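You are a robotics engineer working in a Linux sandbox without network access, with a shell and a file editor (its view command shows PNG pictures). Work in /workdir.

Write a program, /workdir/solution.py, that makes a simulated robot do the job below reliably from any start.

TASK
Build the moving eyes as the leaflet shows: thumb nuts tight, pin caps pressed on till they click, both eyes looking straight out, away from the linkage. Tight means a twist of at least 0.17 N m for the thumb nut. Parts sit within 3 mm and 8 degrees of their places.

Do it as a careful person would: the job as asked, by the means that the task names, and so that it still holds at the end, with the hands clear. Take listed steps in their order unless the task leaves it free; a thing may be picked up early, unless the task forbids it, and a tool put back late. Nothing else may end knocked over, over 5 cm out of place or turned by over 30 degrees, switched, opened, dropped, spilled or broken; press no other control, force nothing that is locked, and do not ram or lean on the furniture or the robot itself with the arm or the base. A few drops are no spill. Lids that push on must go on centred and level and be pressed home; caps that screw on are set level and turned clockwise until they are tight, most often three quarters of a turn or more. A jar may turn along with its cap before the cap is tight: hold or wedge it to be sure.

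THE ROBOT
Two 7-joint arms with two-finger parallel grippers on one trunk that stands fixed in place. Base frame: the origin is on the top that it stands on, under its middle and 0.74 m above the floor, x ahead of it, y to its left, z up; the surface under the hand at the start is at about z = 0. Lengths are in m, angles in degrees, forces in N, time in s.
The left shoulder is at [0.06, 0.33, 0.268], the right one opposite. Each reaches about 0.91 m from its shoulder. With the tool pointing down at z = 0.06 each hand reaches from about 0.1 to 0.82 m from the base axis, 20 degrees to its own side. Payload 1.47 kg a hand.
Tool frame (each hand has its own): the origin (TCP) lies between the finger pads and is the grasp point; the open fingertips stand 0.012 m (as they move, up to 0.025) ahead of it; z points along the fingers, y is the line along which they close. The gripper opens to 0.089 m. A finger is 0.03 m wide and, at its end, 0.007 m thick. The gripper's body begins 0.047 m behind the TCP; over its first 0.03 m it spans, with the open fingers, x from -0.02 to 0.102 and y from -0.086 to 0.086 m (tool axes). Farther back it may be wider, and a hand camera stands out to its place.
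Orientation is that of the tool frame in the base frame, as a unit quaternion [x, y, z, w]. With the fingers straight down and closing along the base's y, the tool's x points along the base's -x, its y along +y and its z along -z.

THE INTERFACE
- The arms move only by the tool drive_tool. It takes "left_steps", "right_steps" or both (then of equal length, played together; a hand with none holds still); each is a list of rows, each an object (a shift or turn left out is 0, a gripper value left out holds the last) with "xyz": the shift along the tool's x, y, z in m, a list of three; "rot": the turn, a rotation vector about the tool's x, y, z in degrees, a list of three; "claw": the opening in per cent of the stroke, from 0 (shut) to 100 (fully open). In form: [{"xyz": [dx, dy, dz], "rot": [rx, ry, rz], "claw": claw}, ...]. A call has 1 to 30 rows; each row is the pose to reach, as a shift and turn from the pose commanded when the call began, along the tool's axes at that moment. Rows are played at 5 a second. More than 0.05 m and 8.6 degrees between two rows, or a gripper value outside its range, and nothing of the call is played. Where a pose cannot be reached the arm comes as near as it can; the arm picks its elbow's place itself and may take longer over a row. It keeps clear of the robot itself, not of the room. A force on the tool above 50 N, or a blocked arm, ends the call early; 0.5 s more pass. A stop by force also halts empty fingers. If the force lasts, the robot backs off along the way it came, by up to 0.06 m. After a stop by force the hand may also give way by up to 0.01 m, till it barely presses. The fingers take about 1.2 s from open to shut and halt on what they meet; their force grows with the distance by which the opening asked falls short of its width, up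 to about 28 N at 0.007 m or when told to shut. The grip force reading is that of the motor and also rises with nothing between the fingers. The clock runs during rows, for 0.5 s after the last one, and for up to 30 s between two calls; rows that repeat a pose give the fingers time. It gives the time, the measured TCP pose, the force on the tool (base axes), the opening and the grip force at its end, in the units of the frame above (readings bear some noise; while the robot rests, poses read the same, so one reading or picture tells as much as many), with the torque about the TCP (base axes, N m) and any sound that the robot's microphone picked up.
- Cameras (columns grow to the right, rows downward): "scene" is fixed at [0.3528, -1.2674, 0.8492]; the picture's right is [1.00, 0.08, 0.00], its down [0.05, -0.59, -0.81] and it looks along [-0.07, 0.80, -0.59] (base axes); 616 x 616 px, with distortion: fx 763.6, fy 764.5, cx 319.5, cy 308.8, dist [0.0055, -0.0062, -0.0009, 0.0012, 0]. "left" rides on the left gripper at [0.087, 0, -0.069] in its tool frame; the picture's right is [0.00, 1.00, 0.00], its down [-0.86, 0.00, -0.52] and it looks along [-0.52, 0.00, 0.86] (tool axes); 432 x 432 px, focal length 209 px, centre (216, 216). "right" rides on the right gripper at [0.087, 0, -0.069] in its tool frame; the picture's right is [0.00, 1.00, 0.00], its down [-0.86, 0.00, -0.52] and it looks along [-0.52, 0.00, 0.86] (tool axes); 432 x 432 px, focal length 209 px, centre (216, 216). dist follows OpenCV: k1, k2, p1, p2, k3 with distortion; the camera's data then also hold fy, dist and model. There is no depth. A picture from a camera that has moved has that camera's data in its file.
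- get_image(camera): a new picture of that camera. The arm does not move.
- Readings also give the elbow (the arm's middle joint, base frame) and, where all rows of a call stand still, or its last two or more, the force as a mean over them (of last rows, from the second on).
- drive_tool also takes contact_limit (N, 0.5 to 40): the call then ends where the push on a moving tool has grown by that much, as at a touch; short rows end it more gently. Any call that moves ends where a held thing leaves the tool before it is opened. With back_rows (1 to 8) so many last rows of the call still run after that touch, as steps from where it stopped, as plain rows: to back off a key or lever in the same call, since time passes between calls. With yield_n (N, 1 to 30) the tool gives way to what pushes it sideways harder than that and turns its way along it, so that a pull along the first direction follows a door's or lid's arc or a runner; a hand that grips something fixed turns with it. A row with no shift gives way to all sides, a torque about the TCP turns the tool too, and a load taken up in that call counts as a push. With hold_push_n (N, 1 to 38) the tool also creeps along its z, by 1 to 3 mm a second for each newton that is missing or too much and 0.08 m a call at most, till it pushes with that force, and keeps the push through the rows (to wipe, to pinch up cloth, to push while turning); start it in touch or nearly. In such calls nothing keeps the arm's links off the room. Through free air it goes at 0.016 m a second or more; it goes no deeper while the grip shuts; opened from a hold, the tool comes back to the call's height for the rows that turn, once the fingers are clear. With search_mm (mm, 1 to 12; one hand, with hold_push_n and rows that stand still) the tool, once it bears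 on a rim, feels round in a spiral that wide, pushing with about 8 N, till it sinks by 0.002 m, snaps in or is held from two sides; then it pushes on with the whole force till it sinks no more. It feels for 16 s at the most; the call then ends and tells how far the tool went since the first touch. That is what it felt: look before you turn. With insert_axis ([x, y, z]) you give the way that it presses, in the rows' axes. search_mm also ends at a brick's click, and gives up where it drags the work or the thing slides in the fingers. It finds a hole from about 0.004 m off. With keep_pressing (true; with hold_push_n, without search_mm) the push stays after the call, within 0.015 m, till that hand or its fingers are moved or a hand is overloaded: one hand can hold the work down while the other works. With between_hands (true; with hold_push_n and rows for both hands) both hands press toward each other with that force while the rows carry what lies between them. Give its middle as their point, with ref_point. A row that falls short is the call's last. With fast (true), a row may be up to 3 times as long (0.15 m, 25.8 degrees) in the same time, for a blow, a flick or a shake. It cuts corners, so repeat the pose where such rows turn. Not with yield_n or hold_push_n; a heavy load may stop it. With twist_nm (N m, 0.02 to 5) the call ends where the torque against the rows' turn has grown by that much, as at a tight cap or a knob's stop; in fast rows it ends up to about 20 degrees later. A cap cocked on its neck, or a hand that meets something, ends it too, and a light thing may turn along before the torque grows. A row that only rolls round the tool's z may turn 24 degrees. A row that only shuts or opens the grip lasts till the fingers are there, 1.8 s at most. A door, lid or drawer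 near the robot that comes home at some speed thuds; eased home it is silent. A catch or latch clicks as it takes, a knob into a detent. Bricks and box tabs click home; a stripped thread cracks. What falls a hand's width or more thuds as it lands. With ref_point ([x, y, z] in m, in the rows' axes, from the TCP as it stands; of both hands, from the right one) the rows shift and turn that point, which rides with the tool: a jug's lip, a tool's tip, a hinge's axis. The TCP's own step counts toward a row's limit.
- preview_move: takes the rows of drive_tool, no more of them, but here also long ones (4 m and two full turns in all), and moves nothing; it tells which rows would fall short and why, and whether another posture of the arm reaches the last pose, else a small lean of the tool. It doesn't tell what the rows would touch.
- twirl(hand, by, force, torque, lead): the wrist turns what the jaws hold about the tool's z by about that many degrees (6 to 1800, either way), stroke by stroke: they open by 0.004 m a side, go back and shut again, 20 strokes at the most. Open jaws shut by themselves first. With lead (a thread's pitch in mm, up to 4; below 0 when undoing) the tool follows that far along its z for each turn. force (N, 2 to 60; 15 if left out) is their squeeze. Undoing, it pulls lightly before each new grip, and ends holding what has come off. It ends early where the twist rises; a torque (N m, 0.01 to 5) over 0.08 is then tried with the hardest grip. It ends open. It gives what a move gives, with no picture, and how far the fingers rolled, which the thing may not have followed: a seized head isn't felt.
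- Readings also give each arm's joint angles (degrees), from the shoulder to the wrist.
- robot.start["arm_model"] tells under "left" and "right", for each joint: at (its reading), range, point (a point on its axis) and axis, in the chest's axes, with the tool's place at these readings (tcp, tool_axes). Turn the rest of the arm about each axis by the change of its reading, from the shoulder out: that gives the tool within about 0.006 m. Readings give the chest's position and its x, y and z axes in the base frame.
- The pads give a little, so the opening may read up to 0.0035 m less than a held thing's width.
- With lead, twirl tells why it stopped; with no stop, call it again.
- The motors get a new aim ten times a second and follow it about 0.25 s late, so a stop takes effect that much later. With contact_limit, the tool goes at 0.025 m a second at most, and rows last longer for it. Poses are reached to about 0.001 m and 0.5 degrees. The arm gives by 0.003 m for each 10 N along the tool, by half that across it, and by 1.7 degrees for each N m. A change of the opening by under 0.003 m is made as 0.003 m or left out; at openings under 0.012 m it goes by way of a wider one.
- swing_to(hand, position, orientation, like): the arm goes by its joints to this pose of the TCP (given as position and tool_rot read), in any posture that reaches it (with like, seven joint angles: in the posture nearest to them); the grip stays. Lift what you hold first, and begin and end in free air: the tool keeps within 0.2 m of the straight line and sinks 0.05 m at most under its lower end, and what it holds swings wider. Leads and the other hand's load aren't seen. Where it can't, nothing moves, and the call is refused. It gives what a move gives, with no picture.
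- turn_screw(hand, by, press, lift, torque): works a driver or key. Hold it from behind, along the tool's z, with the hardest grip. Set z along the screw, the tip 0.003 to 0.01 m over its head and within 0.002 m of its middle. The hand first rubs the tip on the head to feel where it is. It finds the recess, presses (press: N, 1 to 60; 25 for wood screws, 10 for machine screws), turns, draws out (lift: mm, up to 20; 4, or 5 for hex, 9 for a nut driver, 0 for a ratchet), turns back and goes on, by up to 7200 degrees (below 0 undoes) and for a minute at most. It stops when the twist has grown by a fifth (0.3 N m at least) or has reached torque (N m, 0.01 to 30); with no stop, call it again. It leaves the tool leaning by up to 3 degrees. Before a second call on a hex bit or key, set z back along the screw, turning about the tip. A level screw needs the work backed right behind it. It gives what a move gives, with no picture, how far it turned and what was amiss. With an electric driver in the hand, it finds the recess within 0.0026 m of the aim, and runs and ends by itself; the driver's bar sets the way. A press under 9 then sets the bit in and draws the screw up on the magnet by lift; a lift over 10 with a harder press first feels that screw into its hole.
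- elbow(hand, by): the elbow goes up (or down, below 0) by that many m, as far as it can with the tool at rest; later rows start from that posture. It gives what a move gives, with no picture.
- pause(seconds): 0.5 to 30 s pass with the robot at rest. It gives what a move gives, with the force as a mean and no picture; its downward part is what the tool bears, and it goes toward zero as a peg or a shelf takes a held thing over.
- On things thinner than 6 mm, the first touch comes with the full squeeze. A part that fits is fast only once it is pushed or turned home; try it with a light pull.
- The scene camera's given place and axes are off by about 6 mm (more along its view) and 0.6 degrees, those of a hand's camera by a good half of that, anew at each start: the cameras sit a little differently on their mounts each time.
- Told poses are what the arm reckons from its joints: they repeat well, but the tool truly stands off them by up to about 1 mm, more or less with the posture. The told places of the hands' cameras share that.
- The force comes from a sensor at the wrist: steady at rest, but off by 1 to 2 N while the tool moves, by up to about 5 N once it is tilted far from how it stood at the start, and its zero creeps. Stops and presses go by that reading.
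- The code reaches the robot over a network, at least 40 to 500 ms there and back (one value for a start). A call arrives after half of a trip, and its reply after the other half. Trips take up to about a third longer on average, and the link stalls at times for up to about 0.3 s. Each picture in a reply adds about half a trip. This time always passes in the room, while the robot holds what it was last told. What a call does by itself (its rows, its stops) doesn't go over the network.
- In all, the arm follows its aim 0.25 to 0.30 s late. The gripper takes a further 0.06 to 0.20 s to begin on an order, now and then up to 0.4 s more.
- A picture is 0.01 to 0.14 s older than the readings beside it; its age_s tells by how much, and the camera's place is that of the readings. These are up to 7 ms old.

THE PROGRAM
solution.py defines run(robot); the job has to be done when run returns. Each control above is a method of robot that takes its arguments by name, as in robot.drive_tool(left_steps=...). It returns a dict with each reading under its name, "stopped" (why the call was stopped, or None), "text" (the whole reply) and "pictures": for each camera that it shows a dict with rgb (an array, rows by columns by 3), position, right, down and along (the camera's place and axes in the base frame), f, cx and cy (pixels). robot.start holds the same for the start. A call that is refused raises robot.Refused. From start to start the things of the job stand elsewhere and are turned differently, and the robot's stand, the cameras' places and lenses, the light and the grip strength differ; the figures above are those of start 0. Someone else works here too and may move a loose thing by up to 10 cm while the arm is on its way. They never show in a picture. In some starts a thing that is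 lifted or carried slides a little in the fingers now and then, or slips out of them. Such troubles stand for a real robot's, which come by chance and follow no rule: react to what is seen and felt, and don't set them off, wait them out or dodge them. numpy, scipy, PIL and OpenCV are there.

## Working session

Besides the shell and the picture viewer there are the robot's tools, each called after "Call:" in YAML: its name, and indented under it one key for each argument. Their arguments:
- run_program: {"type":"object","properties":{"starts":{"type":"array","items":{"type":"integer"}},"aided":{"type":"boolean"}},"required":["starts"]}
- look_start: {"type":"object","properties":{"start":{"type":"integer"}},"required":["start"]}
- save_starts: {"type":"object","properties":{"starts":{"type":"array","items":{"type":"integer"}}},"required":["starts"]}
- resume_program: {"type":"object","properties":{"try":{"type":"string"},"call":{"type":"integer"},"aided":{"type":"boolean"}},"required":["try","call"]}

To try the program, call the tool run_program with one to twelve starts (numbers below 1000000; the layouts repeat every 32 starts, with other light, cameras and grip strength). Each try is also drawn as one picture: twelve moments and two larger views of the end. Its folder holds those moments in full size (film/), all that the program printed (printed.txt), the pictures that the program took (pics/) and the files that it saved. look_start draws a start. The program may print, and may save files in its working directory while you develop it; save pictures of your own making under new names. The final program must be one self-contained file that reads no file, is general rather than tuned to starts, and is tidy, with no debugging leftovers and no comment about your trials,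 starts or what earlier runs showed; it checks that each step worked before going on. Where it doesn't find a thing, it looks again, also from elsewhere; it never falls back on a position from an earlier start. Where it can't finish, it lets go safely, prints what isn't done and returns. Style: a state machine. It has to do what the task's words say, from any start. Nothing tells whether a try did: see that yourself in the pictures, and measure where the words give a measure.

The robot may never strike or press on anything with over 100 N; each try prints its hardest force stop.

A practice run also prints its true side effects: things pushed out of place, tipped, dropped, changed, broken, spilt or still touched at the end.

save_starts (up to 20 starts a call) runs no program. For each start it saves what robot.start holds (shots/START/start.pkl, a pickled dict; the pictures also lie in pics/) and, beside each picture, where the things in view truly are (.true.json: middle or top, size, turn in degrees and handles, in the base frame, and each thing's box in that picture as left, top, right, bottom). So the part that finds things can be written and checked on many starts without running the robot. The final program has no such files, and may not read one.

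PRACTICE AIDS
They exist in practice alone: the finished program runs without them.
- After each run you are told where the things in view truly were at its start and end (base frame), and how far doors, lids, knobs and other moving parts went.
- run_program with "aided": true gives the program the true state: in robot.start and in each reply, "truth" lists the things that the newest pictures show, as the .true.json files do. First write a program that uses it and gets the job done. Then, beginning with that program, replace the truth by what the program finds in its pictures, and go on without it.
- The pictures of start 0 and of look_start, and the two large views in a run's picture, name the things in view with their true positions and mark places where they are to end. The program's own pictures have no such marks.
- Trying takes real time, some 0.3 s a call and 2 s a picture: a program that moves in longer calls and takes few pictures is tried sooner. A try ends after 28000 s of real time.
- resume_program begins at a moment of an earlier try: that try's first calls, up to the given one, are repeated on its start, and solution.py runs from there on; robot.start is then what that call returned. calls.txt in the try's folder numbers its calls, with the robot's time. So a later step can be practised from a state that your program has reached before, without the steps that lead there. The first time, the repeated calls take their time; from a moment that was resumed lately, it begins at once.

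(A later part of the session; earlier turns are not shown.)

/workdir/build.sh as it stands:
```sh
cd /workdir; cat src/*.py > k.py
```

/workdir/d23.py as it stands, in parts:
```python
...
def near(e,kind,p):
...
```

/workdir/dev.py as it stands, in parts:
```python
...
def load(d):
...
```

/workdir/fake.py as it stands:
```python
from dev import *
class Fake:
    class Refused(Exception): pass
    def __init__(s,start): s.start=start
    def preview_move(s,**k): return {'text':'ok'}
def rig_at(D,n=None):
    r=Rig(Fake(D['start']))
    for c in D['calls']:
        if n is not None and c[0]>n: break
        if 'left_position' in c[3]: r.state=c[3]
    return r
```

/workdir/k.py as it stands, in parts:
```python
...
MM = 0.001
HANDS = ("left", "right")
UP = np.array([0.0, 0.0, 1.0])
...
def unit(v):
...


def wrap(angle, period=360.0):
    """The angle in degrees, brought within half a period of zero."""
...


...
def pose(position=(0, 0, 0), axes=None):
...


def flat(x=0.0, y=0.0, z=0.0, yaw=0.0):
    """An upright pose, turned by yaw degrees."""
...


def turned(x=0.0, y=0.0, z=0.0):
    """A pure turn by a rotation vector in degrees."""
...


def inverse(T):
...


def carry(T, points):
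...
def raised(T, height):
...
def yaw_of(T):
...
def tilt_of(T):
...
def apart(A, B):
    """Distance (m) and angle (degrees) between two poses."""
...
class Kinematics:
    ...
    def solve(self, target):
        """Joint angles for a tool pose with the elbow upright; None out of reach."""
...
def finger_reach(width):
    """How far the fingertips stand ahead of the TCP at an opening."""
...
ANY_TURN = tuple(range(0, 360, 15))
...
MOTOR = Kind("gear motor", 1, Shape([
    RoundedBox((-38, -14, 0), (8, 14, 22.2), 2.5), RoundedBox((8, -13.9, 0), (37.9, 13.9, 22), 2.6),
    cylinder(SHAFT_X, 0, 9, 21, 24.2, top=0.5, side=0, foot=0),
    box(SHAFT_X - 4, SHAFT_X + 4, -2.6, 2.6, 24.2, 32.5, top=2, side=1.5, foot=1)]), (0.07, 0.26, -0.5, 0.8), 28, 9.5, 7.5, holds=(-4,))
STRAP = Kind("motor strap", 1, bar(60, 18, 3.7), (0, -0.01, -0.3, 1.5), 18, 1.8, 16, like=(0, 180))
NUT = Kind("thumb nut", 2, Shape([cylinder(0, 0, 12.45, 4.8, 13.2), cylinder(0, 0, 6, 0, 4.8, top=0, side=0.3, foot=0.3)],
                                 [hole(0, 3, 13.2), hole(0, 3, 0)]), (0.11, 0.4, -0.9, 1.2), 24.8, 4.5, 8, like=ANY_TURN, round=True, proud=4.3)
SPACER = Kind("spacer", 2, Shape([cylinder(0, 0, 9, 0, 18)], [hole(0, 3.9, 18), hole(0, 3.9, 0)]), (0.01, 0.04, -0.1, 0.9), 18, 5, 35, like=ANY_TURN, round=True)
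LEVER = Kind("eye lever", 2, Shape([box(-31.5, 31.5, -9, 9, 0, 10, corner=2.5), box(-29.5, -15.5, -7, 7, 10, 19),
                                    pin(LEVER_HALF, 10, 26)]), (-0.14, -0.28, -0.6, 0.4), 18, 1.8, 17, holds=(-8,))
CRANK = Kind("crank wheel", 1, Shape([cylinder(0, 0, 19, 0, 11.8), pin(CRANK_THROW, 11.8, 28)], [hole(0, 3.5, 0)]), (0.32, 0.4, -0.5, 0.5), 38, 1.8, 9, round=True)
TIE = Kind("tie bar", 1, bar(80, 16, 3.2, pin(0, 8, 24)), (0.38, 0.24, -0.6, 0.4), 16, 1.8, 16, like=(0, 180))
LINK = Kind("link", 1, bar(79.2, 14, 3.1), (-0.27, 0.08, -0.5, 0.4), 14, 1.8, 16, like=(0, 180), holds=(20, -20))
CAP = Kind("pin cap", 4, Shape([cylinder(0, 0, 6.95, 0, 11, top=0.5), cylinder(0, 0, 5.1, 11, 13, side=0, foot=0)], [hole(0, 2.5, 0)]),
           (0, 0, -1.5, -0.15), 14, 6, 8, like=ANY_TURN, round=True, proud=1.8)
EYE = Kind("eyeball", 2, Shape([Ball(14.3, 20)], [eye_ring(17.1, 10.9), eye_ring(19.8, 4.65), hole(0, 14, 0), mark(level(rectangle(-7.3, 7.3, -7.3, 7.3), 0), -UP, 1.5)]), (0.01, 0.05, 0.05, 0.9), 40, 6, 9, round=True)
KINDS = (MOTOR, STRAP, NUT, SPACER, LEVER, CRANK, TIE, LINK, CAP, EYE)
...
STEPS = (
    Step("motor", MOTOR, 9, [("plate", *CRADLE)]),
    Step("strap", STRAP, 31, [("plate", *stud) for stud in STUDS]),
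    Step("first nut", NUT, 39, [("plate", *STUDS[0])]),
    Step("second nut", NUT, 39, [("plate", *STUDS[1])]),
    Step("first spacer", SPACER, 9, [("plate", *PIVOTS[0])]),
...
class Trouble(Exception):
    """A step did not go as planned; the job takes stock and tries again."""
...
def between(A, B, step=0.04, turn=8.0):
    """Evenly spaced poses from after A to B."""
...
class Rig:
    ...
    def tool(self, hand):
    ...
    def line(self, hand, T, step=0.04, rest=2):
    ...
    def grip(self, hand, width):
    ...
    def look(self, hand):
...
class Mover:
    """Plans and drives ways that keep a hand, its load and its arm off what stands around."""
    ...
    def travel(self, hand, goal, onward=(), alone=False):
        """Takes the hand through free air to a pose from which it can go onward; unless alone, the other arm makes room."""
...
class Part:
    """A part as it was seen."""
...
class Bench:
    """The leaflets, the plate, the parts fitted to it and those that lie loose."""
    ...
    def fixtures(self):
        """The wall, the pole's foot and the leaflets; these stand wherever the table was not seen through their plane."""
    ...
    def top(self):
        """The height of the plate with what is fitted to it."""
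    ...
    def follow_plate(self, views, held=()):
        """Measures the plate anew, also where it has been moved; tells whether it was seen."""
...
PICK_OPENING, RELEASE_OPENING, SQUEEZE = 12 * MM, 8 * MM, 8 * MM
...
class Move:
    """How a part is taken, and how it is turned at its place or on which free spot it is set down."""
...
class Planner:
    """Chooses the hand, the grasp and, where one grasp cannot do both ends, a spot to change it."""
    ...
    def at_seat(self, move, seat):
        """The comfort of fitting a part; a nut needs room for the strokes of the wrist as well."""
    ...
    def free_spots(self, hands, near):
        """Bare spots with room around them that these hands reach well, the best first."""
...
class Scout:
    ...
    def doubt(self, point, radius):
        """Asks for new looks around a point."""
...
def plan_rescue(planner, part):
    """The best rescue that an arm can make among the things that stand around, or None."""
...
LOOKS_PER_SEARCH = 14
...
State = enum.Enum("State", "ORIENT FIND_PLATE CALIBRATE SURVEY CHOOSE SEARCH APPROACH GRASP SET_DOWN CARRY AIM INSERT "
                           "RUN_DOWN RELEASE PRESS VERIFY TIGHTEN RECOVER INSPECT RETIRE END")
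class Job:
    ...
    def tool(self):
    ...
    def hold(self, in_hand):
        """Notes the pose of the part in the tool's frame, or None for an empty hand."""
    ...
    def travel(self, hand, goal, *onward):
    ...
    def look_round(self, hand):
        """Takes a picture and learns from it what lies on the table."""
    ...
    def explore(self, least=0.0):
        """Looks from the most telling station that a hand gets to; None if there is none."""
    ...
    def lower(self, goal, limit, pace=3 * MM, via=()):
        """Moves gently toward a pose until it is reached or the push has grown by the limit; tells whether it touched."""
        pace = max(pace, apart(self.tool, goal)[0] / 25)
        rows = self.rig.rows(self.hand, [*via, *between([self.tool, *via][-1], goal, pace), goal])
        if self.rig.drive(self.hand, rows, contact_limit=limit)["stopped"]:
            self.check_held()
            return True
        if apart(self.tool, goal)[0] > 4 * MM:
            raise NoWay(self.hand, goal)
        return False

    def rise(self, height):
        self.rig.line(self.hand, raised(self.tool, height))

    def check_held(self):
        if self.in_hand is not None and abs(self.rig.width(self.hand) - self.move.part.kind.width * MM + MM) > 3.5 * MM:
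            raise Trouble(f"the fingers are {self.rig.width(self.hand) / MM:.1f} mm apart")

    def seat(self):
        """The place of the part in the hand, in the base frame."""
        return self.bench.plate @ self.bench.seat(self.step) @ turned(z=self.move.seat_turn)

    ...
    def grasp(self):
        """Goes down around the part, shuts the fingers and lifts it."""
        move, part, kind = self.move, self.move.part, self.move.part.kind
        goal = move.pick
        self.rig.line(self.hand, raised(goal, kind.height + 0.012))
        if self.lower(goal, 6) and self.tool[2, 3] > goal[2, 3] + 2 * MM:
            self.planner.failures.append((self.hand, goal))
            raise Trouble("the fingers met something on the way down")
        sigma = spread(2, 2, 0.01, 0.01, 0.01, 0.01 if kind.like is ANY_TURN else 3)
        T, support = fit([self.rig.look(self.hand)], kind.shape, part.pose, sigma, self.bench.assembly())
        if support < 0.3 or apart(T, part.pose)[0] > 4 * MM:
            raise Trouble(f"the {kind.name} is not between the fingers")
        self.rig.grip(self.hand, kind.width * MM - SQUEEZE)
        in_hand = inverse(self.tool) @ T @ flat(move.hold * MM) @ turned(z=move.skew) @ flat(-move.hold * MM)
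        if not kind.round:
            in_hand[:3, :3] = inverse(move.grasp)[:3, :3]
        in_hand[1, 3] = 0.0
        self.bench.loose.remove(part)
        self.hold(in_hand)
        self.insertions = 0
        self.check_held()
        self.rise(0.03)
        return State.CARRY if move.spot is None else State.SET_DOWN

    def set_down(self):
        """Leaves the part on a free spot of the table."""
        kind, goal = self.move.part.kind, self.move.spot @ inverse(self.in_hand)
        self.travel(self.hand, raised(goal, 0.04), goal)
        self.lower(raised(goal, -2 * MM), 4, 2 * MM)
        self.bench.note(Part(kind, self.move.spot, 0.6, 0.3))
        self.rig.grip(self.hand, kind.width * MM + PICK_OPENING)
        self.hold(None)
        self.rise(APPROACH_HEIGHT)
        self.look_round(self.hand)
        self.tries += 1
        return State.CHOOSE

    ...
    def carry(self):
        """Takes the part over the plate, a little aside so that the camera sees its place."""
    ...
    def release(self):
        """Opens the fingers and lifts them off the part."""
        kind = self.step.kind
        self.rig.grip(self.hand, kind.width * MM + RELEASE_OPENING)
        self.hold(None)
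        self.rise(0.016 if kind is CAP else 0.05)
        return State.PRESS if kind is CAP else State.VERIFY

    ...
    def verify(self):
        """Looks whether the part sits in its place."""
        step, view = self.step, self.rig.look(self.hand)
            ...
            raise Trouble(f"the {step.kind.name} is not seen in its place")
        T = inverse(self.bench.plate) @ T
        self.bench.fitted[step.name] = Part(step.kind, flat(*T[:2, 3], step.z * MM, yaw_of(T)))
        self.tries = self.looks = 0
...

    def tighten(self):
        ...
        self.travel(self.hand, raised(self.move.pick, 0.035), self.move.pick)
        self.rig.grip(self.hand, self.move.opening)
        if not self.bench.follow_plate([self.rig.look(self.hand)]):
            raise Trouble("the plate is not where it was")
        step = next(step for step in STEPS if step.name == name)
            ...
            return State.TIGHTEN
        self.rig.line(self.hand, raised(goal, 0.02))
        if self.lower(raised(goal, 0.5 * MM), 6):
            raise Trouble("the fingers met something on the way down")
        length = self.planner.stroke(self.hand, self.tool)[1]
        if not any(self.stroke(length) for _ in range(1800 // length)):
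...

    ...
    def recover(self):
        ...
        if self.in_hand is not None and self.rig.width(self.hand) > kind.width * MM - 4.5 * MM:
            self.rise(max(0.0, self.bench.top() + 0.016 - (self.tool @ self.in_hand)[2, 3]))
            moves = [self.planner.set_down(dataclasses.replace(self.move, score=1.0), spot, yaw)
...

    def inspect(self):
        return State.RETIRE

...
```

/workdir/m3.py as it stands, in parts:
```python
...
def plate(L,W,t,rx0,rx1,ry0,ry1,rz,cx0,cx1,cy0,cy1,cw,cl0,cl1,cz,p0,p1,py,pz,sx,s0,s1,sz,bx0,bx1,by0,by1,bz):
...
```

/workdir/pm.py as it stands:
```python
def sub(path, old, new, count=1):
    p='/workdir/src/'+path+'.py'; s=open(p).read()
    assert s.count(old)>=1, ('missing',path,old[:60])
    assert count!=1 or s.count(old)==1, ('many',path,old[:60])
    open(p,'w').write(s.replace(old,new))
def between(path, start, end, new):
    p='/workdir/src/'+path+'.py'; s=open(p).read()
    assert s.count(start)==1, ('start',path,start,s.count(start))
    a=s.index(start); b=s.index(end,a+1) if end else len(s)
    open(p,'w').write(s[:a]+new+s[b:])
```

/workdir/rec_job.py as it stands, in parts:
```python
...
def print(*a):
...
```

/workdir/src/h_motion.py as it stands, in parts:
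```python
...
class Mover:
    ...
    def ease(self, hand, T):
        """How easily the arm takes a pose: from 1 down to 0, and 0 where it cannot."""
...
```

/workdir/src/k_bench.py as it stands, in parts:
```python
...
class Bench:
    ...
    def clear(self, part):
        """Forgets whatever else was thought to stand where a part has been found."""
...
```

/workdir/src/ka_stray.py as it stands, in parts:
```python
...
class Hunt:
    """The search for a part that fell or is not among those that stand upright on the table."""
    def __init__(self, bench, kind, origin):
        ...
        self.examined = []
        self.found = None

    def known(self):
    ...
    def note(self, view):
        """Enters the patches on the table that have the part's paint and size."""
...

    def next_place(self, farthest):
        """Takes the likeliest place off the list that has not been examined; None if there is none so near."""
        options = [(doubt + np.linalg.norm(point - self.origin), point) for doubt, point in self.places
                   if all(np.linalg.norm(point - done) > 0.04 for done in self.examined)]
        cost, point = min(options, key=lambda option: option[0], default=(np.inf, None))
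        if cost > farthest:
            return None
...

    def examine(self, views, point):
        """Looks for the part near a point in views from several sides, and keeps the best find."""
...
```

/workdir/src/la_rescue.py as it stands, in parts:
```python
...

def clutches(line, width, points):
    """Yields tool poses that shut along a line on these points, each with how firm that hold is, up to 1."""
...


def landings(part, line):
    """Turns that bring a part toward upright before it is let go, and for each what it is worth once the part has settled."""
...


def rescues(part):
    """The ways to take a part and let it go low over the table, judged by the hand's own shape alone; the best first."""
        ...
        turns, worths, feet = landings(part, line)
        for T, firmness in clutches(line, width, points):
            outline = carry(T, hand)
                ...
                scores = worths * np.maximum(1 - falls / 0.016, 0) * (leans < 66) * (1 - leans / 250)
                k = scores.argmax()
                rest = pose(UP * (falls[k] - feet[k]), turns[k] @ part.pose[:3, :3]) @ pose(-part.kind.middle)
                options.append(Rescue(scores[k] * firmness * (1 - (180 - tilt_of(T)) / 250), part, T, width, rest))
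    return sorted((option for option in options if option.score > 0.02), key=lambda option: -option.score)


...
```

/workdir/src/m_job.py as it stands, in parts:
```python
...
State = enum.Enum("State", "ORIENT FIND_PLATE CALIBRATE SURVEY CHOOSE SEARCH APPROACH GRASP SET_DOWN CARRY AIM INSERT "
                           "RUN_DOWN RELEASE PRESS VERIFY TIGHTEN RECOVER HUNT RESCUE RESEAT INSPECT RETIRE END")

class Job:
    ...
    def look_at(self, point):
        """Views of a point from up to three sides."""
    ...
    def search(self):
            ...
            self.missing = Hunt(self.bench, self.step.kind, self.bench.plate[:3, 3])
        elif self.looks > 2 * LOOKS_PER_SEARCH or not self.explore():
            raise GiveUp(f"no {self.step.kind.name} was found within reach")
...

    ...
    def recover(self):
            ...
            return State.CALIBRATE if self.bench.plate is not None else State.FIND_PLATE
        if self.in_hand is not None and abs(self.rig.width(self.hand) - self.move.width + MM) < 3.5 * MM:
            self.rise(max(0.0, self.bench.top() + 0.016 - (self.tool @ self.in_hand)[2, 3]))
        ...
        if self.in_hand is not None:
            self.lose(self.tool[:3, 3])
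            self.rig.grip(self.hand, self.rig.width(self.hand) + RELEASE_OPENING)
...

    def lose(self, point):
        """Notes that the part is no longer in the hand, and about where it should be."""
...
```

```bash
cd /workdir && python3 - <<'E'
from pm import *
between('m_job','    def check_held(self):','    def seat(self):','''    def holding(self):
        return self.in_hand is not None and self.rig.width(self.hand) > self.move.width - SQUEEZE + 3.5 * MM

    def check_held(self):
        if self.in_hand is not None and not self.holding():
            raise Trouble(f"the {self.move.part.kind.name} is no longer in the hand")

    def squeeze(self):
        """Shuts the fingers on the part; opens them again if what they meet has not its width."""
        self.rig.grip(self.hand, self.move.width - SQUEEZE)
        width = self.rig.width(self.hand)
        if abs(width - self.move.width + MM) > 3.4 * MM:
            self.let_go(self.tool[:3, 3])
            raise Trouble(f"the fingers shut to {width / MM:.1f} mm")

    def let_go(self, point, opening=RELEASE_OPENING):
        """Opens the fingers. The part counts as missing near a point until it has been seen again."""
        self.hold(None)
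        self.missing = Hunt(self.bench, self.move.part.kind, point)
        self.rig.grip(self.hand, max(self.move.width, self.rig.width(self.hand)) + opening)

''')
between('m_job','''        self.rig.grip(self.hand, kind.width * MM - SQUEEZE)
        in_hand''','''        in_hand = inverse''','''        self.bench.loose.remove(part)
        self.squeeze()
''')
sub('m_job','''        self.bench.loose.remove(part)
        self.hold(in_hand)
        self.insertions = 0
        self.check_held()
''','''        self.hold(in_hand)
        self.insertions = 0
''')
sub('m_job','''        self.check_held()
        self.lower(raised(goal, -2 * MM), 4, 2 * MM)
        self.rig.grip(self.hand, move.opening)
        self.hold(None)
        if isinstance(move, Rescue):
            self.missing = Hunt(self.bench, move.part.kind, move.spot[:3, 3])
        else:
''','''        self.lower(raised(goal, -2 * MM), 4, 2 * MM)
        self.let_go(move.spot[:3, 3])
        if isinstance(move, Move):
            self.missing = None
''')
sub('m_job','''        self.hold(None)
        length, gap =''','''        self.hold(None)
        self.missing = Hunt(self.bench, NUT, self.tool[:3, 3])
        length, gap =''')
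sub('m_job','''        self.rig.grip(self.hand, kind.width * MM + RELEASE_OPENING)
        self.hold(None)
''','''        self.let_go(self.tool[:3, 3])
''')
sub('m_job',"    def let_go(self, point, opening=RELEASE_OPENING):","    def let_go(self, point):")
sub('m_job',"max(self.move.width, self.rig.width(self.hand)) + opening)","max(self.move.width + RELEASE_OPENING, self.rig.width(self.hand) + 4 * MM))")
between('m_job','''        T = inverse(self.bench.plate) @ T
        self.bench.fitted[step.name]''','''        self.rig.line(self.hand, raised(goal, 0.02))''','''        return self.accept(T)

    def accept(self, T):
        """Enters the part of the step as fitted, at the pose at which it was seen."""
        step, T = self.step, inverse(self.bench.plate) @ T
        self.bench.fitted[step.name] = Part(step.kind, flat(*T[:2, 3], step.z * MM, yaw_of(T)))
        self.missing, self.tries, self.looks = None, 0, 0
        self.planner.failures.clear()
        print(f"The {step.name} is in its place.")
        return State.CHOOSE

    def go_over(self, step):
        """Brings an open hand over a nut or cap that is on its pin; returns the tool's pose for gripping it in its place."""
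        part = Part(step.kind, self.bench.plate @ self.bench.seat(step))
        moves = [Move(0.0, part, hand, 0, turn, 0) for hand in HANDS for turn in range(0, 360, 30)]
        self.move = max(moves, key=lambda move: self.planner.at_seat(move, part.pose)
                        - np.dot(apart(self.rig.tool(move.hand), move.pick), (0.2, 0.0005)))
        self.travel(self.hand, raised(self.move.pick, 0.035), self.move.pick)
        self.rig.grip(self.hand, self.move.opening)
        if not self.bench.follow_plate([self.rig.look(self.hand)]):
            raise Trouble("the plate is not to be seen")
        goal = self.bench.plate @ self.bench.seat(step) @ self.move.grasp
        if apart(goal, self.move.pick)[0] > 0.01:
            raise Trouble("the plate is not where it was")
        return goal

    def tighten(self):
        """Takes hold of a nut that has been run down and turns it until it is tight."""
        name = self.slack_nuts[-1]
        goal = self.go_over(next(step for step in STEPS if step.name == name))
''')
between('m_job','''        if self.in_hand is not None and abs(self.rig.width(self.hand) - self.move.width + MM) < 3.5''','''            self.rise(max(0.0, self.bench.top()''','''        if self.holding():
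''')
between('m_job','''            self.lose(self.tool[:3, 3])''','''    def inspect''','''            self.let_go(self.tool[:3, 3])
            self.scout.doubt(self.tool[:3, 3], 0.15)
        self.rise(max(0.0, 0.13 - self.tool[2, 3]))
        self.look_round(self.hand)
        return State.CHOOSE

    def hunt(self):
        """Examines one place after another for a missing part, and looks farther afield when none is left."""
        hunt = self.missing
        point = hunt.next_place()
        if point is not None and len(views := self.look_at(point)) > 1:
            hunt.examine(views, point)
        if not hunt.sure():
            if hunt.hopeless() or (point is None and not self.explore()):
                self.missing = None
            return State.CHOOSE
        part, seat = hunt.found, self.bench.plate @ self.bench.seat(self.step)
        self.bench.clear(part)
        if tilt_of(part.pose) < 10 and abs(part.pose[2, 3]) < 4 * MM:
            self.bench.note(Part(part.kind, flat(*part.pose[:2, 3], 0, yaw_of(part.pose)), part.merit, 0.25))
            self.missing = None
            return State.CHOOSE
        askew = 0 if part.kind.like is ANY_TURN else wrap(yaw_of(part.pose) - yaw_of(seat), 360 / len(part.kind.like))
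        if apart(part.pose, seat)[0] > (part.kind.proud + 2) * MM or max(tilt_of(part.pose), abs(askew)) > 6:
            return State.RESCUE
        return State.RESUME if part.kind.proud else self.accept(part.pose)

    def rescue(self):
        """Takes a part that has fallen over or onto the plate, to stand it up on the table."""
        part = self.missing.found
        self.missing = Hunt(self.bench, part.kind, part.pose[:3, 3])
        move = plan_rescue(self.planner, part)
        if move is None:
            self.tries += 4
            raise Trouble(f"the fallen {part.kind.name} cannot be taken hold of")
        self.move = move
        self.travel(self.hand, raised(move.pick @ flat(z=-0.04), 0.04), move.pick)
        self.rig.grip(self.hand, move.opening)
        self.rig.line(self.hand, move.pick @ flat(z=-0.04))
        self.close_in(move.pick)
        self.squeeze()
        self.hold(inverse(self.tool) @ part.pose)
        if self.lower(raised(self.tool @ flat(z=-0.01), 0.03), 12, 2 * MM):
            self.let_go(part.pose[:3, 3])
            self.planner.failures.append((self.hand, move.pick))
            raise Trouble(f"the fallen {part.kind.name} is caught")
        return State.SET_DOWN

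    def resume(self):
        """Goes back to a nut or cap that is on its pin but may not be home."""
        height = self.missing.found.pose[2, 3] - self.step.z * MM
        self.missing = Hunt(self.bench, self.step.kind, self.missing.found.pose[:3, 3])
        goal = self.go_over(self.step)
        if self.step.kind is CAP:
            return State.PRESS
        self.rig.line(self.hand, raised(goal, 0.02))
        self.close_in(raised(goal, max(height, 0.5 * MM)))
        return State.RUN_DOWN

''')
sub('m_job','RESCUE RESEAT','RESCUE RESUME')
sub('m_job','''        if self.lower(goal, 6) and self.tool[2, 3] > goal[2, 3] + 2 * MM:
            self.planner.failures.append((self.hand, goal))
            raise Trouble("the fingers met something on the way down")
''','''        self.close_in(goal)
''')
sub('m_job','''        if self.lower(raised(goal, 0.5 * MM), 6):
            raise Trouble("the fingers met something on the way down")
''','''        self.close_in(raised(goal, 0.5 * MM))
''')
sub('m_job','''    def rise(self, height):''','''    def close_in(self, goal):
        """Brings the open fingers gently round a part."""
        if self.lower(goal, 6) and apart(self.tool, goal)[0] > 2.5 * MM:
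            self.planner.failures.append((self.hand, goal))
            raise Trouble("the fingers met something on the way down")

    def rise(self, height):''')
sub('m_job','''                self.rig.grip(self.hand, self.move.opening)
                self.hold(None)
                self.rise(APPROACH''','''                self.let_go(self.tool[:3, 3])
                self.rise(APPROACH''')
sub('m_job',"elif self.looks > 2 * LOOKS_PER_SEARCH or","elif self.looks > LOOKS_PER_SEARCH or")
sub('ka_stray','''        self.found = None
''','''        self.found, self.rounds = None, 0
''')
sub('ka_stray','''    def next_place(self, farthest):
        """Takes the likeliest place off the list that has not been examined; None if there is none so near."""
''','''    def next_place(self):
        """The likeliest place that has not been examined, within a range that grows from round to round; or None."""
        self.rounds += 1
''')
sub('ka_stray',"if cost > farthest:","if cost > 0.2 + 0.06 * self.rounds:")
open('src/ka_stray.py','a').write('''
    def sure(self):
        """Whether the best find will do; the longer nothing better turns up, the less it takes."""
        return self.found is not None and self.found.merit > 0.53 - 0.015 * self.rounds

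    def hopeless(self):
        """Whether to stop; with another such part at hand, the job can go on sooner."""
        return self.rounds >= (8 if self.sound else 25)
''')
E
sh build.sh; python3 -m pyflakes k.py 2>/dev/null; cat > d27.py <<'E'
from fake import *
import sys,re
np.set_printoptions(precision=3,suppress=True)
KN={k.name:k for k in KINDS}
def bench_at(D,s):
    rig=rig_at(D); mv=Mover(rig); X=D['extra']
    b=Bench(X['floor'],X['tints'],[np.zeros(3)]+[a.shoulder for a in rig.arms.values()])
    b.relief.clear=np.unpackbits(X['clear'])[:b.relief.clear.size].reshape(b.relief.clear.shape)>0; b.relief.bare=X['bare']; b.gaps=X['gaps']; b.room=b.fixtures(); mv.room=b.room
    b.plate=s['plate']; b.loose=[Part(KN[n],T,m,r) for n,T,m,r in s['loose']]; b.fitted={k:Part([x for x in STEPS if x.name==k][0].kind,T) for k,T in s['fitted'].items()}
    return b,mv,Planner(mv,b)
def desc(m):
    if m is None: return None
    G=m.spot@m.grasp; x=carry(inverse(m.pick),carry(m.part.pose,m.part.kind.middle))
    return f"score {m.score:.2f} {m.hand} w{m.width*1e3:.0f} lean {180-tilt_of(m.pick):.0f}->{180-tilt_of(G):.0f} tilt->{tilt_of(m.spot):.0f} fall {carry(m.spot,m.part.kind.shape.corners)[:,2].min()*1e3:.1f} com {x*1e3}"
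if __name__=='__main__':
    D=pickle.load(open('runs/021_start12/log.pkl','rb')); s=[e for e in D['events'] if e['tag']=='4:choose'][0]['snap']
    b,mv,pl=bench_at(D,s); spot=pl.free_spots(HANDS,b.plate[:3,3])[0]; print(spot)
    for kind,R in ((SPACER,turned(y=90)),(CAP,turned(y=90)),(CAP,turned(y=180)),(NUT,turned(y=90)),(NUT,turned(y=180)),(NUT,turned(y=37)),(CRANK,turned(y=90)),(CRANK,turned(y=150)),(EYE,turned(y=144)),(EYE,turned(y=90)),
                   (LEVER,turned(x=90)),(LEVER,turned(x=180)@turned(y=8)),(TIE,turned(x=90)),(TIE,turned(x=117)),(LINK,turned(x=90)),(STRAP,turned(x=90)),(MOTOR,turned(x=90)),(MOTOR,turned(x=140))):
        T=flat(*spot[:2],-carry(R,kind.shape.corners)[:,2].min(),40)@R; t0=time.time()
        print(kind.name,round(tilt_of(T)),desc(plan_rescue(pl,Part(kind,T))),f'{time.time()-t0:.0f}s')
E
python3 d27.py
```

```text
[ 0.12 -0.03  0.  ]
spacer 90 score 0.36 left w18 lean 0->65 tilt->25 fall 0.0 com [-9.     0.    20.154] 1s
pin cap 90 score 0.36 left w14 lean 0->65 tilt->25 fall 0.0 com [-11.12    0.     20.147] 0s
pin cap 180 score 0.21 left w14 lean 0->50 tilt->130 fall 0.9 com [-9.    -0.    21.626] 1s
thumb nut 90 score 0.39 left w25 lean 10->65 tilt->15 fall 0.0 com [-10.812   0.     20.369] 1s
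thumb nut 180 None 0s
thumb nut 37 score 0.75 right w25 lean 30->2 tilt->5 fall -0.0 com [ 9.036  0.    19.758] 1s
crank wheel 90 score 0.62 left w38 lean 30->50 tilt->10 fall 0.0 com [-9.472  0.    19.831] 0s
crank wheel 150 score 0.30 left w38 lean 30->30 tilt->90 fall -0.0 com [ 0.958  0.    20.112] 0s
eyeball 144 score 0.10 left w40 lean 10->9 tilt->125 fall 0.0 com [-6.92   0.    21.108] 0s
eyeball 90 score 0.61 left w40 lean 40->45 tilt->5 fall 0.6 com [ 2.215  0.    17.242] 1s
eye lever 90 score 0.48 left w63 lean 20->55 tilt->15 fall 0.0 com [-4.829  2.527 22.455] 1s
eye lever 172 score 0.29 left w18 lean 40->32 tilt->100 fall 0.0 com [ 7.786  0.    26.785] 0s
tie bar 90 score 0.21 left w8 lean 0->50 tilt->40 fall 7.5 com [-54.      0.257  21.827] 0s
tie bar 117 score 0.28 left w8 lean 27->50 tilt->40 fall 3.6 com [-50.      0.257  27.827] 0s
link 90 score 0.21 left w8 lean 0->50 tilt->40 fall 7.5 com [-52.617  -0.     22.827] 0s
motor strap 90 score 0.50 left w78 lean 20->45 tilt->25 fall 0.0 com [-4.813  0.    17.118] 1s
gear motor 90 score 0.57 left w76 lean 20->65 tilt->5 fall -0.0 com [-16.635   0.802  13.911] 4s
gear motor 140 score 0.32 left w76 lean 20->30 tilt->90 fall 0.0 com [ 0.748  0.802 14.474] 1s
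```

```bash
cd /workdir && python3 - <<'E'
from pm import *
between('la_rescue','def clutches','def landings','''def clutches(line, width, points, hand, floor):
    """Yields tool poses that shut along a line on these points and keep the hand over a level, each with how firm it holds."""
    reach, anchors = finger_reach(width), []
    for point in sorted(points, key=lambda point: np.linalg.norm(point - points.mean(0))):
        if all(np.linalg.norm(point - anchor) > 0.3 * np.ptp(points, axis=0).max() for anchor in anchors):
            anchors.append(point)
    down = unit(line * line[2] - UP)
    for y, lean, anchor, aside, depth in itertools.product((line, -line), range(-70, 51, 10), anchors, (-9, 0, 9), (2, 5, 9)):
        T = pose(anchor, np.c_[np.cross(y, down), y, down]) @ turned(y=lean) @ flat(aside * MM, 0, depth * MM - reach)
        T = raised(T, max(0.0, floor + 1.5 * MM - carry(T, hand)[:, 2].min()))
        x, _, z = carry(inverse(T), points).T
        inside = np.sort(np.minimum(0.015 - abs(x), reach - z))[-3:]
        yield T, min(inside.mean() / (4 * MM), 1.0) * (1 - abs(x.mean()) / 0.2)


''')
between('la_rescue','''        for T, firmness in clutches''','''                k = scores''','''        for T, firmness in clutches(line, width, points, hand, max(0.0, carry(part.pose, part.kind.shape.corners)[:, 2].min())):
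            if firmness > 0.4:
                falls = np.maximum(feet - (turns[:, 2] @ (carry(T, hand) - middle).T).min(1) + 1.5 * MM, 0)
                leans = np.degrees(np.arccos(np.clip(-turns[:, 2] @ T[:3, 2], -1, 1)))
                scores = worths * np.maximum(1 - falls / 0.016, 0) * (leans < 72) * (1 - leans / 200)
''')
sub('la_rescue',"(1 - (180 - tilt_of(T)) / 250)","(1 - (180 - tilt_of(T)) / 200)")
E
sh build.sh; python3 d27.py
```

```text
[ 0.12 -0.03  0.  ]
spacer 90 score 0.43 left w18 lean 40->25 tilt->25 fall 0.0 com [ 5.56  0.   24.5 ] 2s
pin cap 90 score 0.31 left w14 lean 0->65 tilt->25 fall 0.0 com [-11.12    0.     20.147] 1s
pin cap 180 score 0.28 left w14 lean 10->40 tilt->130 fall 0.0 com [-7.572  0.    24.245] 1s
thumb nut 90 score 0.42 left w25 lean 20->55 tilt->15 fall 2.4 com [-5.909  0.    21.446] 3s
thumb nut 180 score 0.07 right w25 lean 0->0 tilt->180 fall 0.0 com [-0.     0.    21.652] 6s
thumb nut 37 score 0.81 left w25 lean 20->17 tilt->0 fall 0.2 com [ 0.086  0.    22.769] 0s
crank wheel 90 score 0.51 left w38 lean 30->55 tilt->5 fall 0.0 com [-11.695   0.     19.821] 0s
crank wheel 150 score 0.28 left w38 lean 30->30 tilt->90 fall -0.0 com [ 0.958  0.    20.112] 0s
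eyeball 144 score 0.10 right w40 lean 20->1 tilt->125 fall 0.0 com [ 2.397  0.    16.717] 0s
eyeball 90 score 0.58 left w40 lean 40->50 tilt->0 fall -0.0 com [-4.241  0.    16.274] 0s
eye lever 90 score 0.54 left w63 lean 30->50 tilt->10 fall 0.0 com [-4.949  2.527 22.421] 1s
eye lever 172 score 0.27 left w18 lean 40->32 tilt->100 fall 0.0 com [-1.214 -0.    26.785] 1s
tie bar 90 score 0.15 left w8 lean 0->45 tilt->45 fall 6.6 com [-23.      0.257  21.827] 0s
tie bar 117 score 0.19 left w8 lean 27->45 tilt->45 fall 2.3 com [-32.      0.257  27.827] 0s
link 90 score 0.17 left w8 lean 0->45 tilt->45 fall 6.6 com [21.809  0.    22.827] 0s
motor strap 90 score 0.49 left w78 lean 30->55 tilt->5 fall 0.3 com [-8.003 -0.    19.112] 1s
gear motor 90 score 0.48 left w76 lean 30->60 tilt->0 fall 0.0 com [-6.155  0.802 13.057] 3s
gear motor 140 score 0.31 left w76 lean 30->20 tilt->90 fall 0.0 com [ 0.156  0.802 10.913] 0s
```

```bash
cd /workdir && sed -i 's/anchors, (-9, 0, 9), (2, 5, 9))/anchors, (-12, -7, 0, 7, 12), (2, 5, 9))/' src/la_rescue.py && sh build.sh && python3 - <<'E'
from d27 import *
D=pickle.load(open('runs/021_start12/log.pkl','rb')); s=[e for e in D['events'] if e['tag']=='4:choose'][0]['snap']
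b,mv,pl=bench_at(D,s); spots=pl.free_spots(HANDS,b.plate[:3,3]); print(spots)
for kind,R in ((EYE,turned(y=144)),(NUT,turned(y=180))):
    T=flat(*spots[0][:2],-carry(R,kind.shape.corners)[:,2].min(),40)@R
    o=rescues(Part(kind,T))
    for m in o[:3]:
        m.spot=m.rest; print(desc(m),[mv.ease(h,m.pick) for h in HANDS],[mv.rig.arms[h].solve(m.pick) for h in HANDS])
    for sp in spots[:3]:
      for yaw in (0,90,180,270):
        T=flat(*sp[:2],-carry(R,kind.shape.corners)[:,2].min(),yaw)@R
        print(desc(plan_rescue(pl,Part(kind,T))))
E
```

```text
[array([ 0.12, -0.03,  0.  ]), array([0.26, 0.09, 0.  ]), array([-0.12,  0.11,  0.  ]), array([0.38, 0.01, 0.  ]), array([ 0.5 , -0.11,  0.  ]), array([0.16, 0.07, 0.  ])]
score 0.11 None w40 lean 0->4 tilt->140 fall 0.0 com [ 1.699  0.    21.439] [1.0, 0.997495871678072] [array([ 79.392,   2.29 ,   0.   , 151.531,   0.006,  26.174, 119.407]), array([ 77.729,  -5.617,   0.   , 161.05 ,  -0.   ,  24.565,  37.708])]
score 0.11 None w40 lean 0->4 tilt->140 fall 0.0 com [ 1.699  0.    17.439] [1.0, 0.9948295100209009] [array([ 79.392,   3.062,   0.   , 151.576,   0.006,  25.358, 119.407]), array([ 77.729,  -4.688,   0.   , 161.103,  -0.   ,  23.582,  37.707])]
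score 0.11 None w40 lean 0->4 tilt->140 fall 0.0 com [-1.699 -0.    21.439] [1.0, 0.8284738037243028] [array([ 79.4  ,   2.317,   0.   , 151.496,   0.006,  26.183, -60.585]), array([  77.734,   -5.614,    0.   ,  161.047,   -0.   ,   24.565, -142.288])]
score 0.10 right w40 lean 0->4 tilt->140 fall 0.0 com [ 1.699  0.    21.439]
score 0.06 left w40 lean 23->27 tilt->140 fall 1.9 com [-11.008   1.025  22.593]
score 0.10 right w40 lean 0->4 tilt->140 fall 0.0 com [-1.699  0.    21.439]
score 0.08 right w40 lean 15->19 tilt->125 fall 0.0 com [-2.02   0.    21.168]
score 0.11 left w40 lean 0->4 tilt->140 fall 0.0 com [ 1.699  0.    21.439]
score 0.11 left w40 lean 0->4 tilt->140 fall 0.0 com [ 1.699  0.    21.439]
score 0.11 left w40 lean 0->4 tilt->140 fall 0.0 com [ 1.699  0.    21.439]
score 0.11 left w40 lean 0->4 tilt->140 fall 0.0 com [ 1.699  0.    21.439]
score 0.08 left w40 lean 0->4 tilt->140 fall 0.0 com [ 1.699  0.    21.439]
score 0.05 left w40 lean 15->14 tilt->140 fall 0.0 com [-2.02   0.    17.168]
score 0.08 left w40 lean 0->4 tilt->140 fall 0.0 com [-5.301  0.    21.439]
score 0.04 left w40 lean 15->19 tilt->125 fall 0.0 com [ 9.836 -0.17  17.985]
score 0.11 None w25 lean 0->0 tilt->180 fall 0.0 com [-0.     0.    21.652] [1.0, 0.9271032704370171] [array([ 80.531,   5.306,   0.   , 150.771,   0.006,  23.919,  40.545]), array([ 78.696,  -3.817,   0.   , 162.458,   0.   ,  21.357, 118.674])]
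score 0.11 None w25 lean 0->0 tilt->180 fall 0.0 com [-0.     0.    21.652] [1.0, 0.9271032704370171] [array([ 80.531,   5.306,   0.   , 150.771,   0.006,  23.919,  40.545]), array([ 78.696,  -3.817,   0.   , 162.458,   0.   ,  21.357, 118.674])]
score 0.11 None w25 lean 0->0 tilt->180 fall 0.0 com [-0.    -0.    21.652] [1.0, 0.9271032704370171] [array([ 80.531,   5.306,   0.   , 150.771,   0.006,  23.919,  40.545]), array([ 78.696,  -3.817,   0.   , 162.458,   0.   ,  21.357, 118.674])]
score 0.07 left w25 lean 0->0 tilt->180 fall 0.0 com [ 7.    -0.    21.652]
score 0.07 left w25 lean 0->0 tilt->180 fall 0.0 com [ 0.     0.    21.652]
score 0.07 left w25 lean 0->0 tilt->180 fall 0.0 com [ 0.     0.    21.652]
score 0.07 left w25 lean 0->0 tilt->180 fall 0.0 com [ 0.     0.    21.652]
score 0.10 left w25 lean 0->0 tilt->180 fall 0.0 com [-0.     0.    21.652]
score 0.11 left w25 lean 0->0 tilt->180 fall 0.0 com [ 0.     0.    21.652]
score 0.11 right w25 lean 0->0 tilt->180 fall 0.0 com [-0.     0.    21.652]
score 0.11 left w25 lean 0->0 tilt->180 fall 0.0 com [ 0.     0.    21.652]
score 0.09 left w25 lean 0->0 tilt->180 fall 0.0 com [ 0.     0.    21.652]
score 0.09 left w25 lean 0->0 tilt->180 fall 0.0 com [-0.     0.    21.652]
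score 0.09 left w25 lean 0->0 tilt->180 fall 0.0 com [ 0.     0.    21.652]
score 0.09 left w25 lean 0->0 tilt->180 fall 0.0 com [ 0.     0.    21.652]
```

```bash
cd /workdir; wc -l src/*; ls runs | tail -30; cat build.sh mk.sh; cat rec.py
```

```text
    98 src/a_base.py
    87 src/b_arm.py
   162 src/c_shapes.py
   158 src/d_models.py
   225 src/e_vision.py
    62 src/f_room.py
   115 src/g_rig.py
   200 src/h_motion.py
    89 src/i_find.py
   142 src/j_table.py
   149 src/k_bench.py
   194 src/ka_stray.py
   276 src/l_plan.py
   116 src/la_rescue.py
   616 src/m_job.py
  2689 total
014_start4
014_start5
014_start6
014_start9
015_start18
016_start18
017_start18
018_start13
019_start18
020_start18
020_start21
020_start3
020_start7
021_start10
021_start11
021_start12
021_start17
021_start2
021_start21
021_start3
021_start4
021_start6
021_start7
021_start8
021_start9
022_start2
023_start11
023_start12
023_start4
023_start9
cd /workdir; cat src/*.py > k.py
cd /workdir; cat src/*.py > k.py; cat k.py rec.py "$@" > solution.py; python3 -m py_compile solution.py

# ---- development recorder
import pickle as _pickle, time as _time, traceback as _tb
LOG=[]; TAG=['']; EXTRA={}; EVENTS=[]; JOB=[None]
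np.set_printoptions(precision=4,suppress=True,linewidth=200)
_view_of=Rig.view_of
def _rec_view(self,hand,picture):
    v=_view_of(self,hand,picture); j=JOB[0]
    LOG.append(dict(tag=TAG[0],hand=hand,pic=dict(picture),tool=v.tool,mount=v.mount,width=v.width,robot=v.robot,t=self.state['t'],truth=getattr(self.robot,'truth',None),n=getattr(self.robot,'n',0),before=_snap(j)))
    v.index=len(LOG)-1
    return v
Rig.view_of=_rec_view
def _snap(j):
    if j is None or j.bench is None: return None
    b=j.bench; m=j.move
    return dict(plate=b.plate,fitted={k:p.pose.copy() for k,p in b.fitted.items()},loose=[(p.kind.name,p.pose.copy(),p.merit,p.range) for p in b.loose],in_hand=j.in_hand,step=j.step and j.step.name,
        move=m and dict(kind=m.part.kind.name,pose=m.part.pose.copy(),hand=m.hand,hold=m.hold,turn=m.turn,lean=m.lean,seat_turn=m.seat_turn,spot=m.spot,score=m.score),
        room=[(s.corners[:,0].min(),s.corners[:,0].max()) for s,_ in b.room[:-2]],mounts=dict(j.rig.mounts),tools={h:j.rig.tool(h) for h in HANDS})
class Proxy:
    def __init__(s,r):
        s._r=r; s.start=r.start; s.Refused=r.Refused; s.truth=r.start.get('truth'); s.n=0; s.calls=[]
    def __getattr__(s,name):
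        f=getattr(s._r,name)
        def g(**k):
            o=f(**k); s.n+=1
            if o.get('truth'): s.truth=o['truth']
            s.calls.append((s.n,name,k,{a:b for a,b in o.items() if a!='pictures'},TAG[0]))
            return o
        return g
def _wrap(name):
    f=getattr(Job,name)
    def g(self):
        TAG[0]=f"{STEPS.index(self.step) if self.step else 17}:{name}"; t0=_time.time(); c0=_time.process_time(); n0=self.rig.robot.n; out=None
        try:
            out=f(self); return out
        except Exception as e:
            out=repr(e); raise
        finally: EVENTS.append(dict(tag=TAG[0],out=str(out),n0=n0,n=self.rig.robot.n,real=_time.time()-t0,cpu=_time.process_time()-c0,t=self.rig.state['t'],views=len(LOG),snap=_snap(self)))
    setattr(Job,name,g)
for _s in State:
    if _s.name!='END': _wrap(_s.name.lower())
_print=print; PRINTS=[]
def print(*a):
    t=' '.join(map(str,a)); PRINTS.append((TAG[0],t))
    if not t.endswith('is in its place.') or ',' in t: _print(t[:150])
def run(robot):
    p=Proxy(robot); t0=_time.time()
    try:
        JOB[0]=Job(p); JOB[0].run()
    finally:
        j=JOB[0]
        if j and j.bench: EXTRA.update(floor=j.bench.floor,tints=j.bench.tints,clear=np.packbits(j.bench.relief.clear),bare=j.bench.relief.bare,gaps=j.bench.gaps)
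        _pickle.dump(dict(views=LOG,calls=p.calls,events=EVENTS,prints=PRINTS,start={k:v for k,v in robot.start.items() if k!='pictures'},extra=EXTRA),open('log.pkl','wb'))
        _print(f'real {_time.time()-t0:.0f}s robot {j.rig.state["t"]:.0f}s calls {p.n} pics {len(LOG)}')
```

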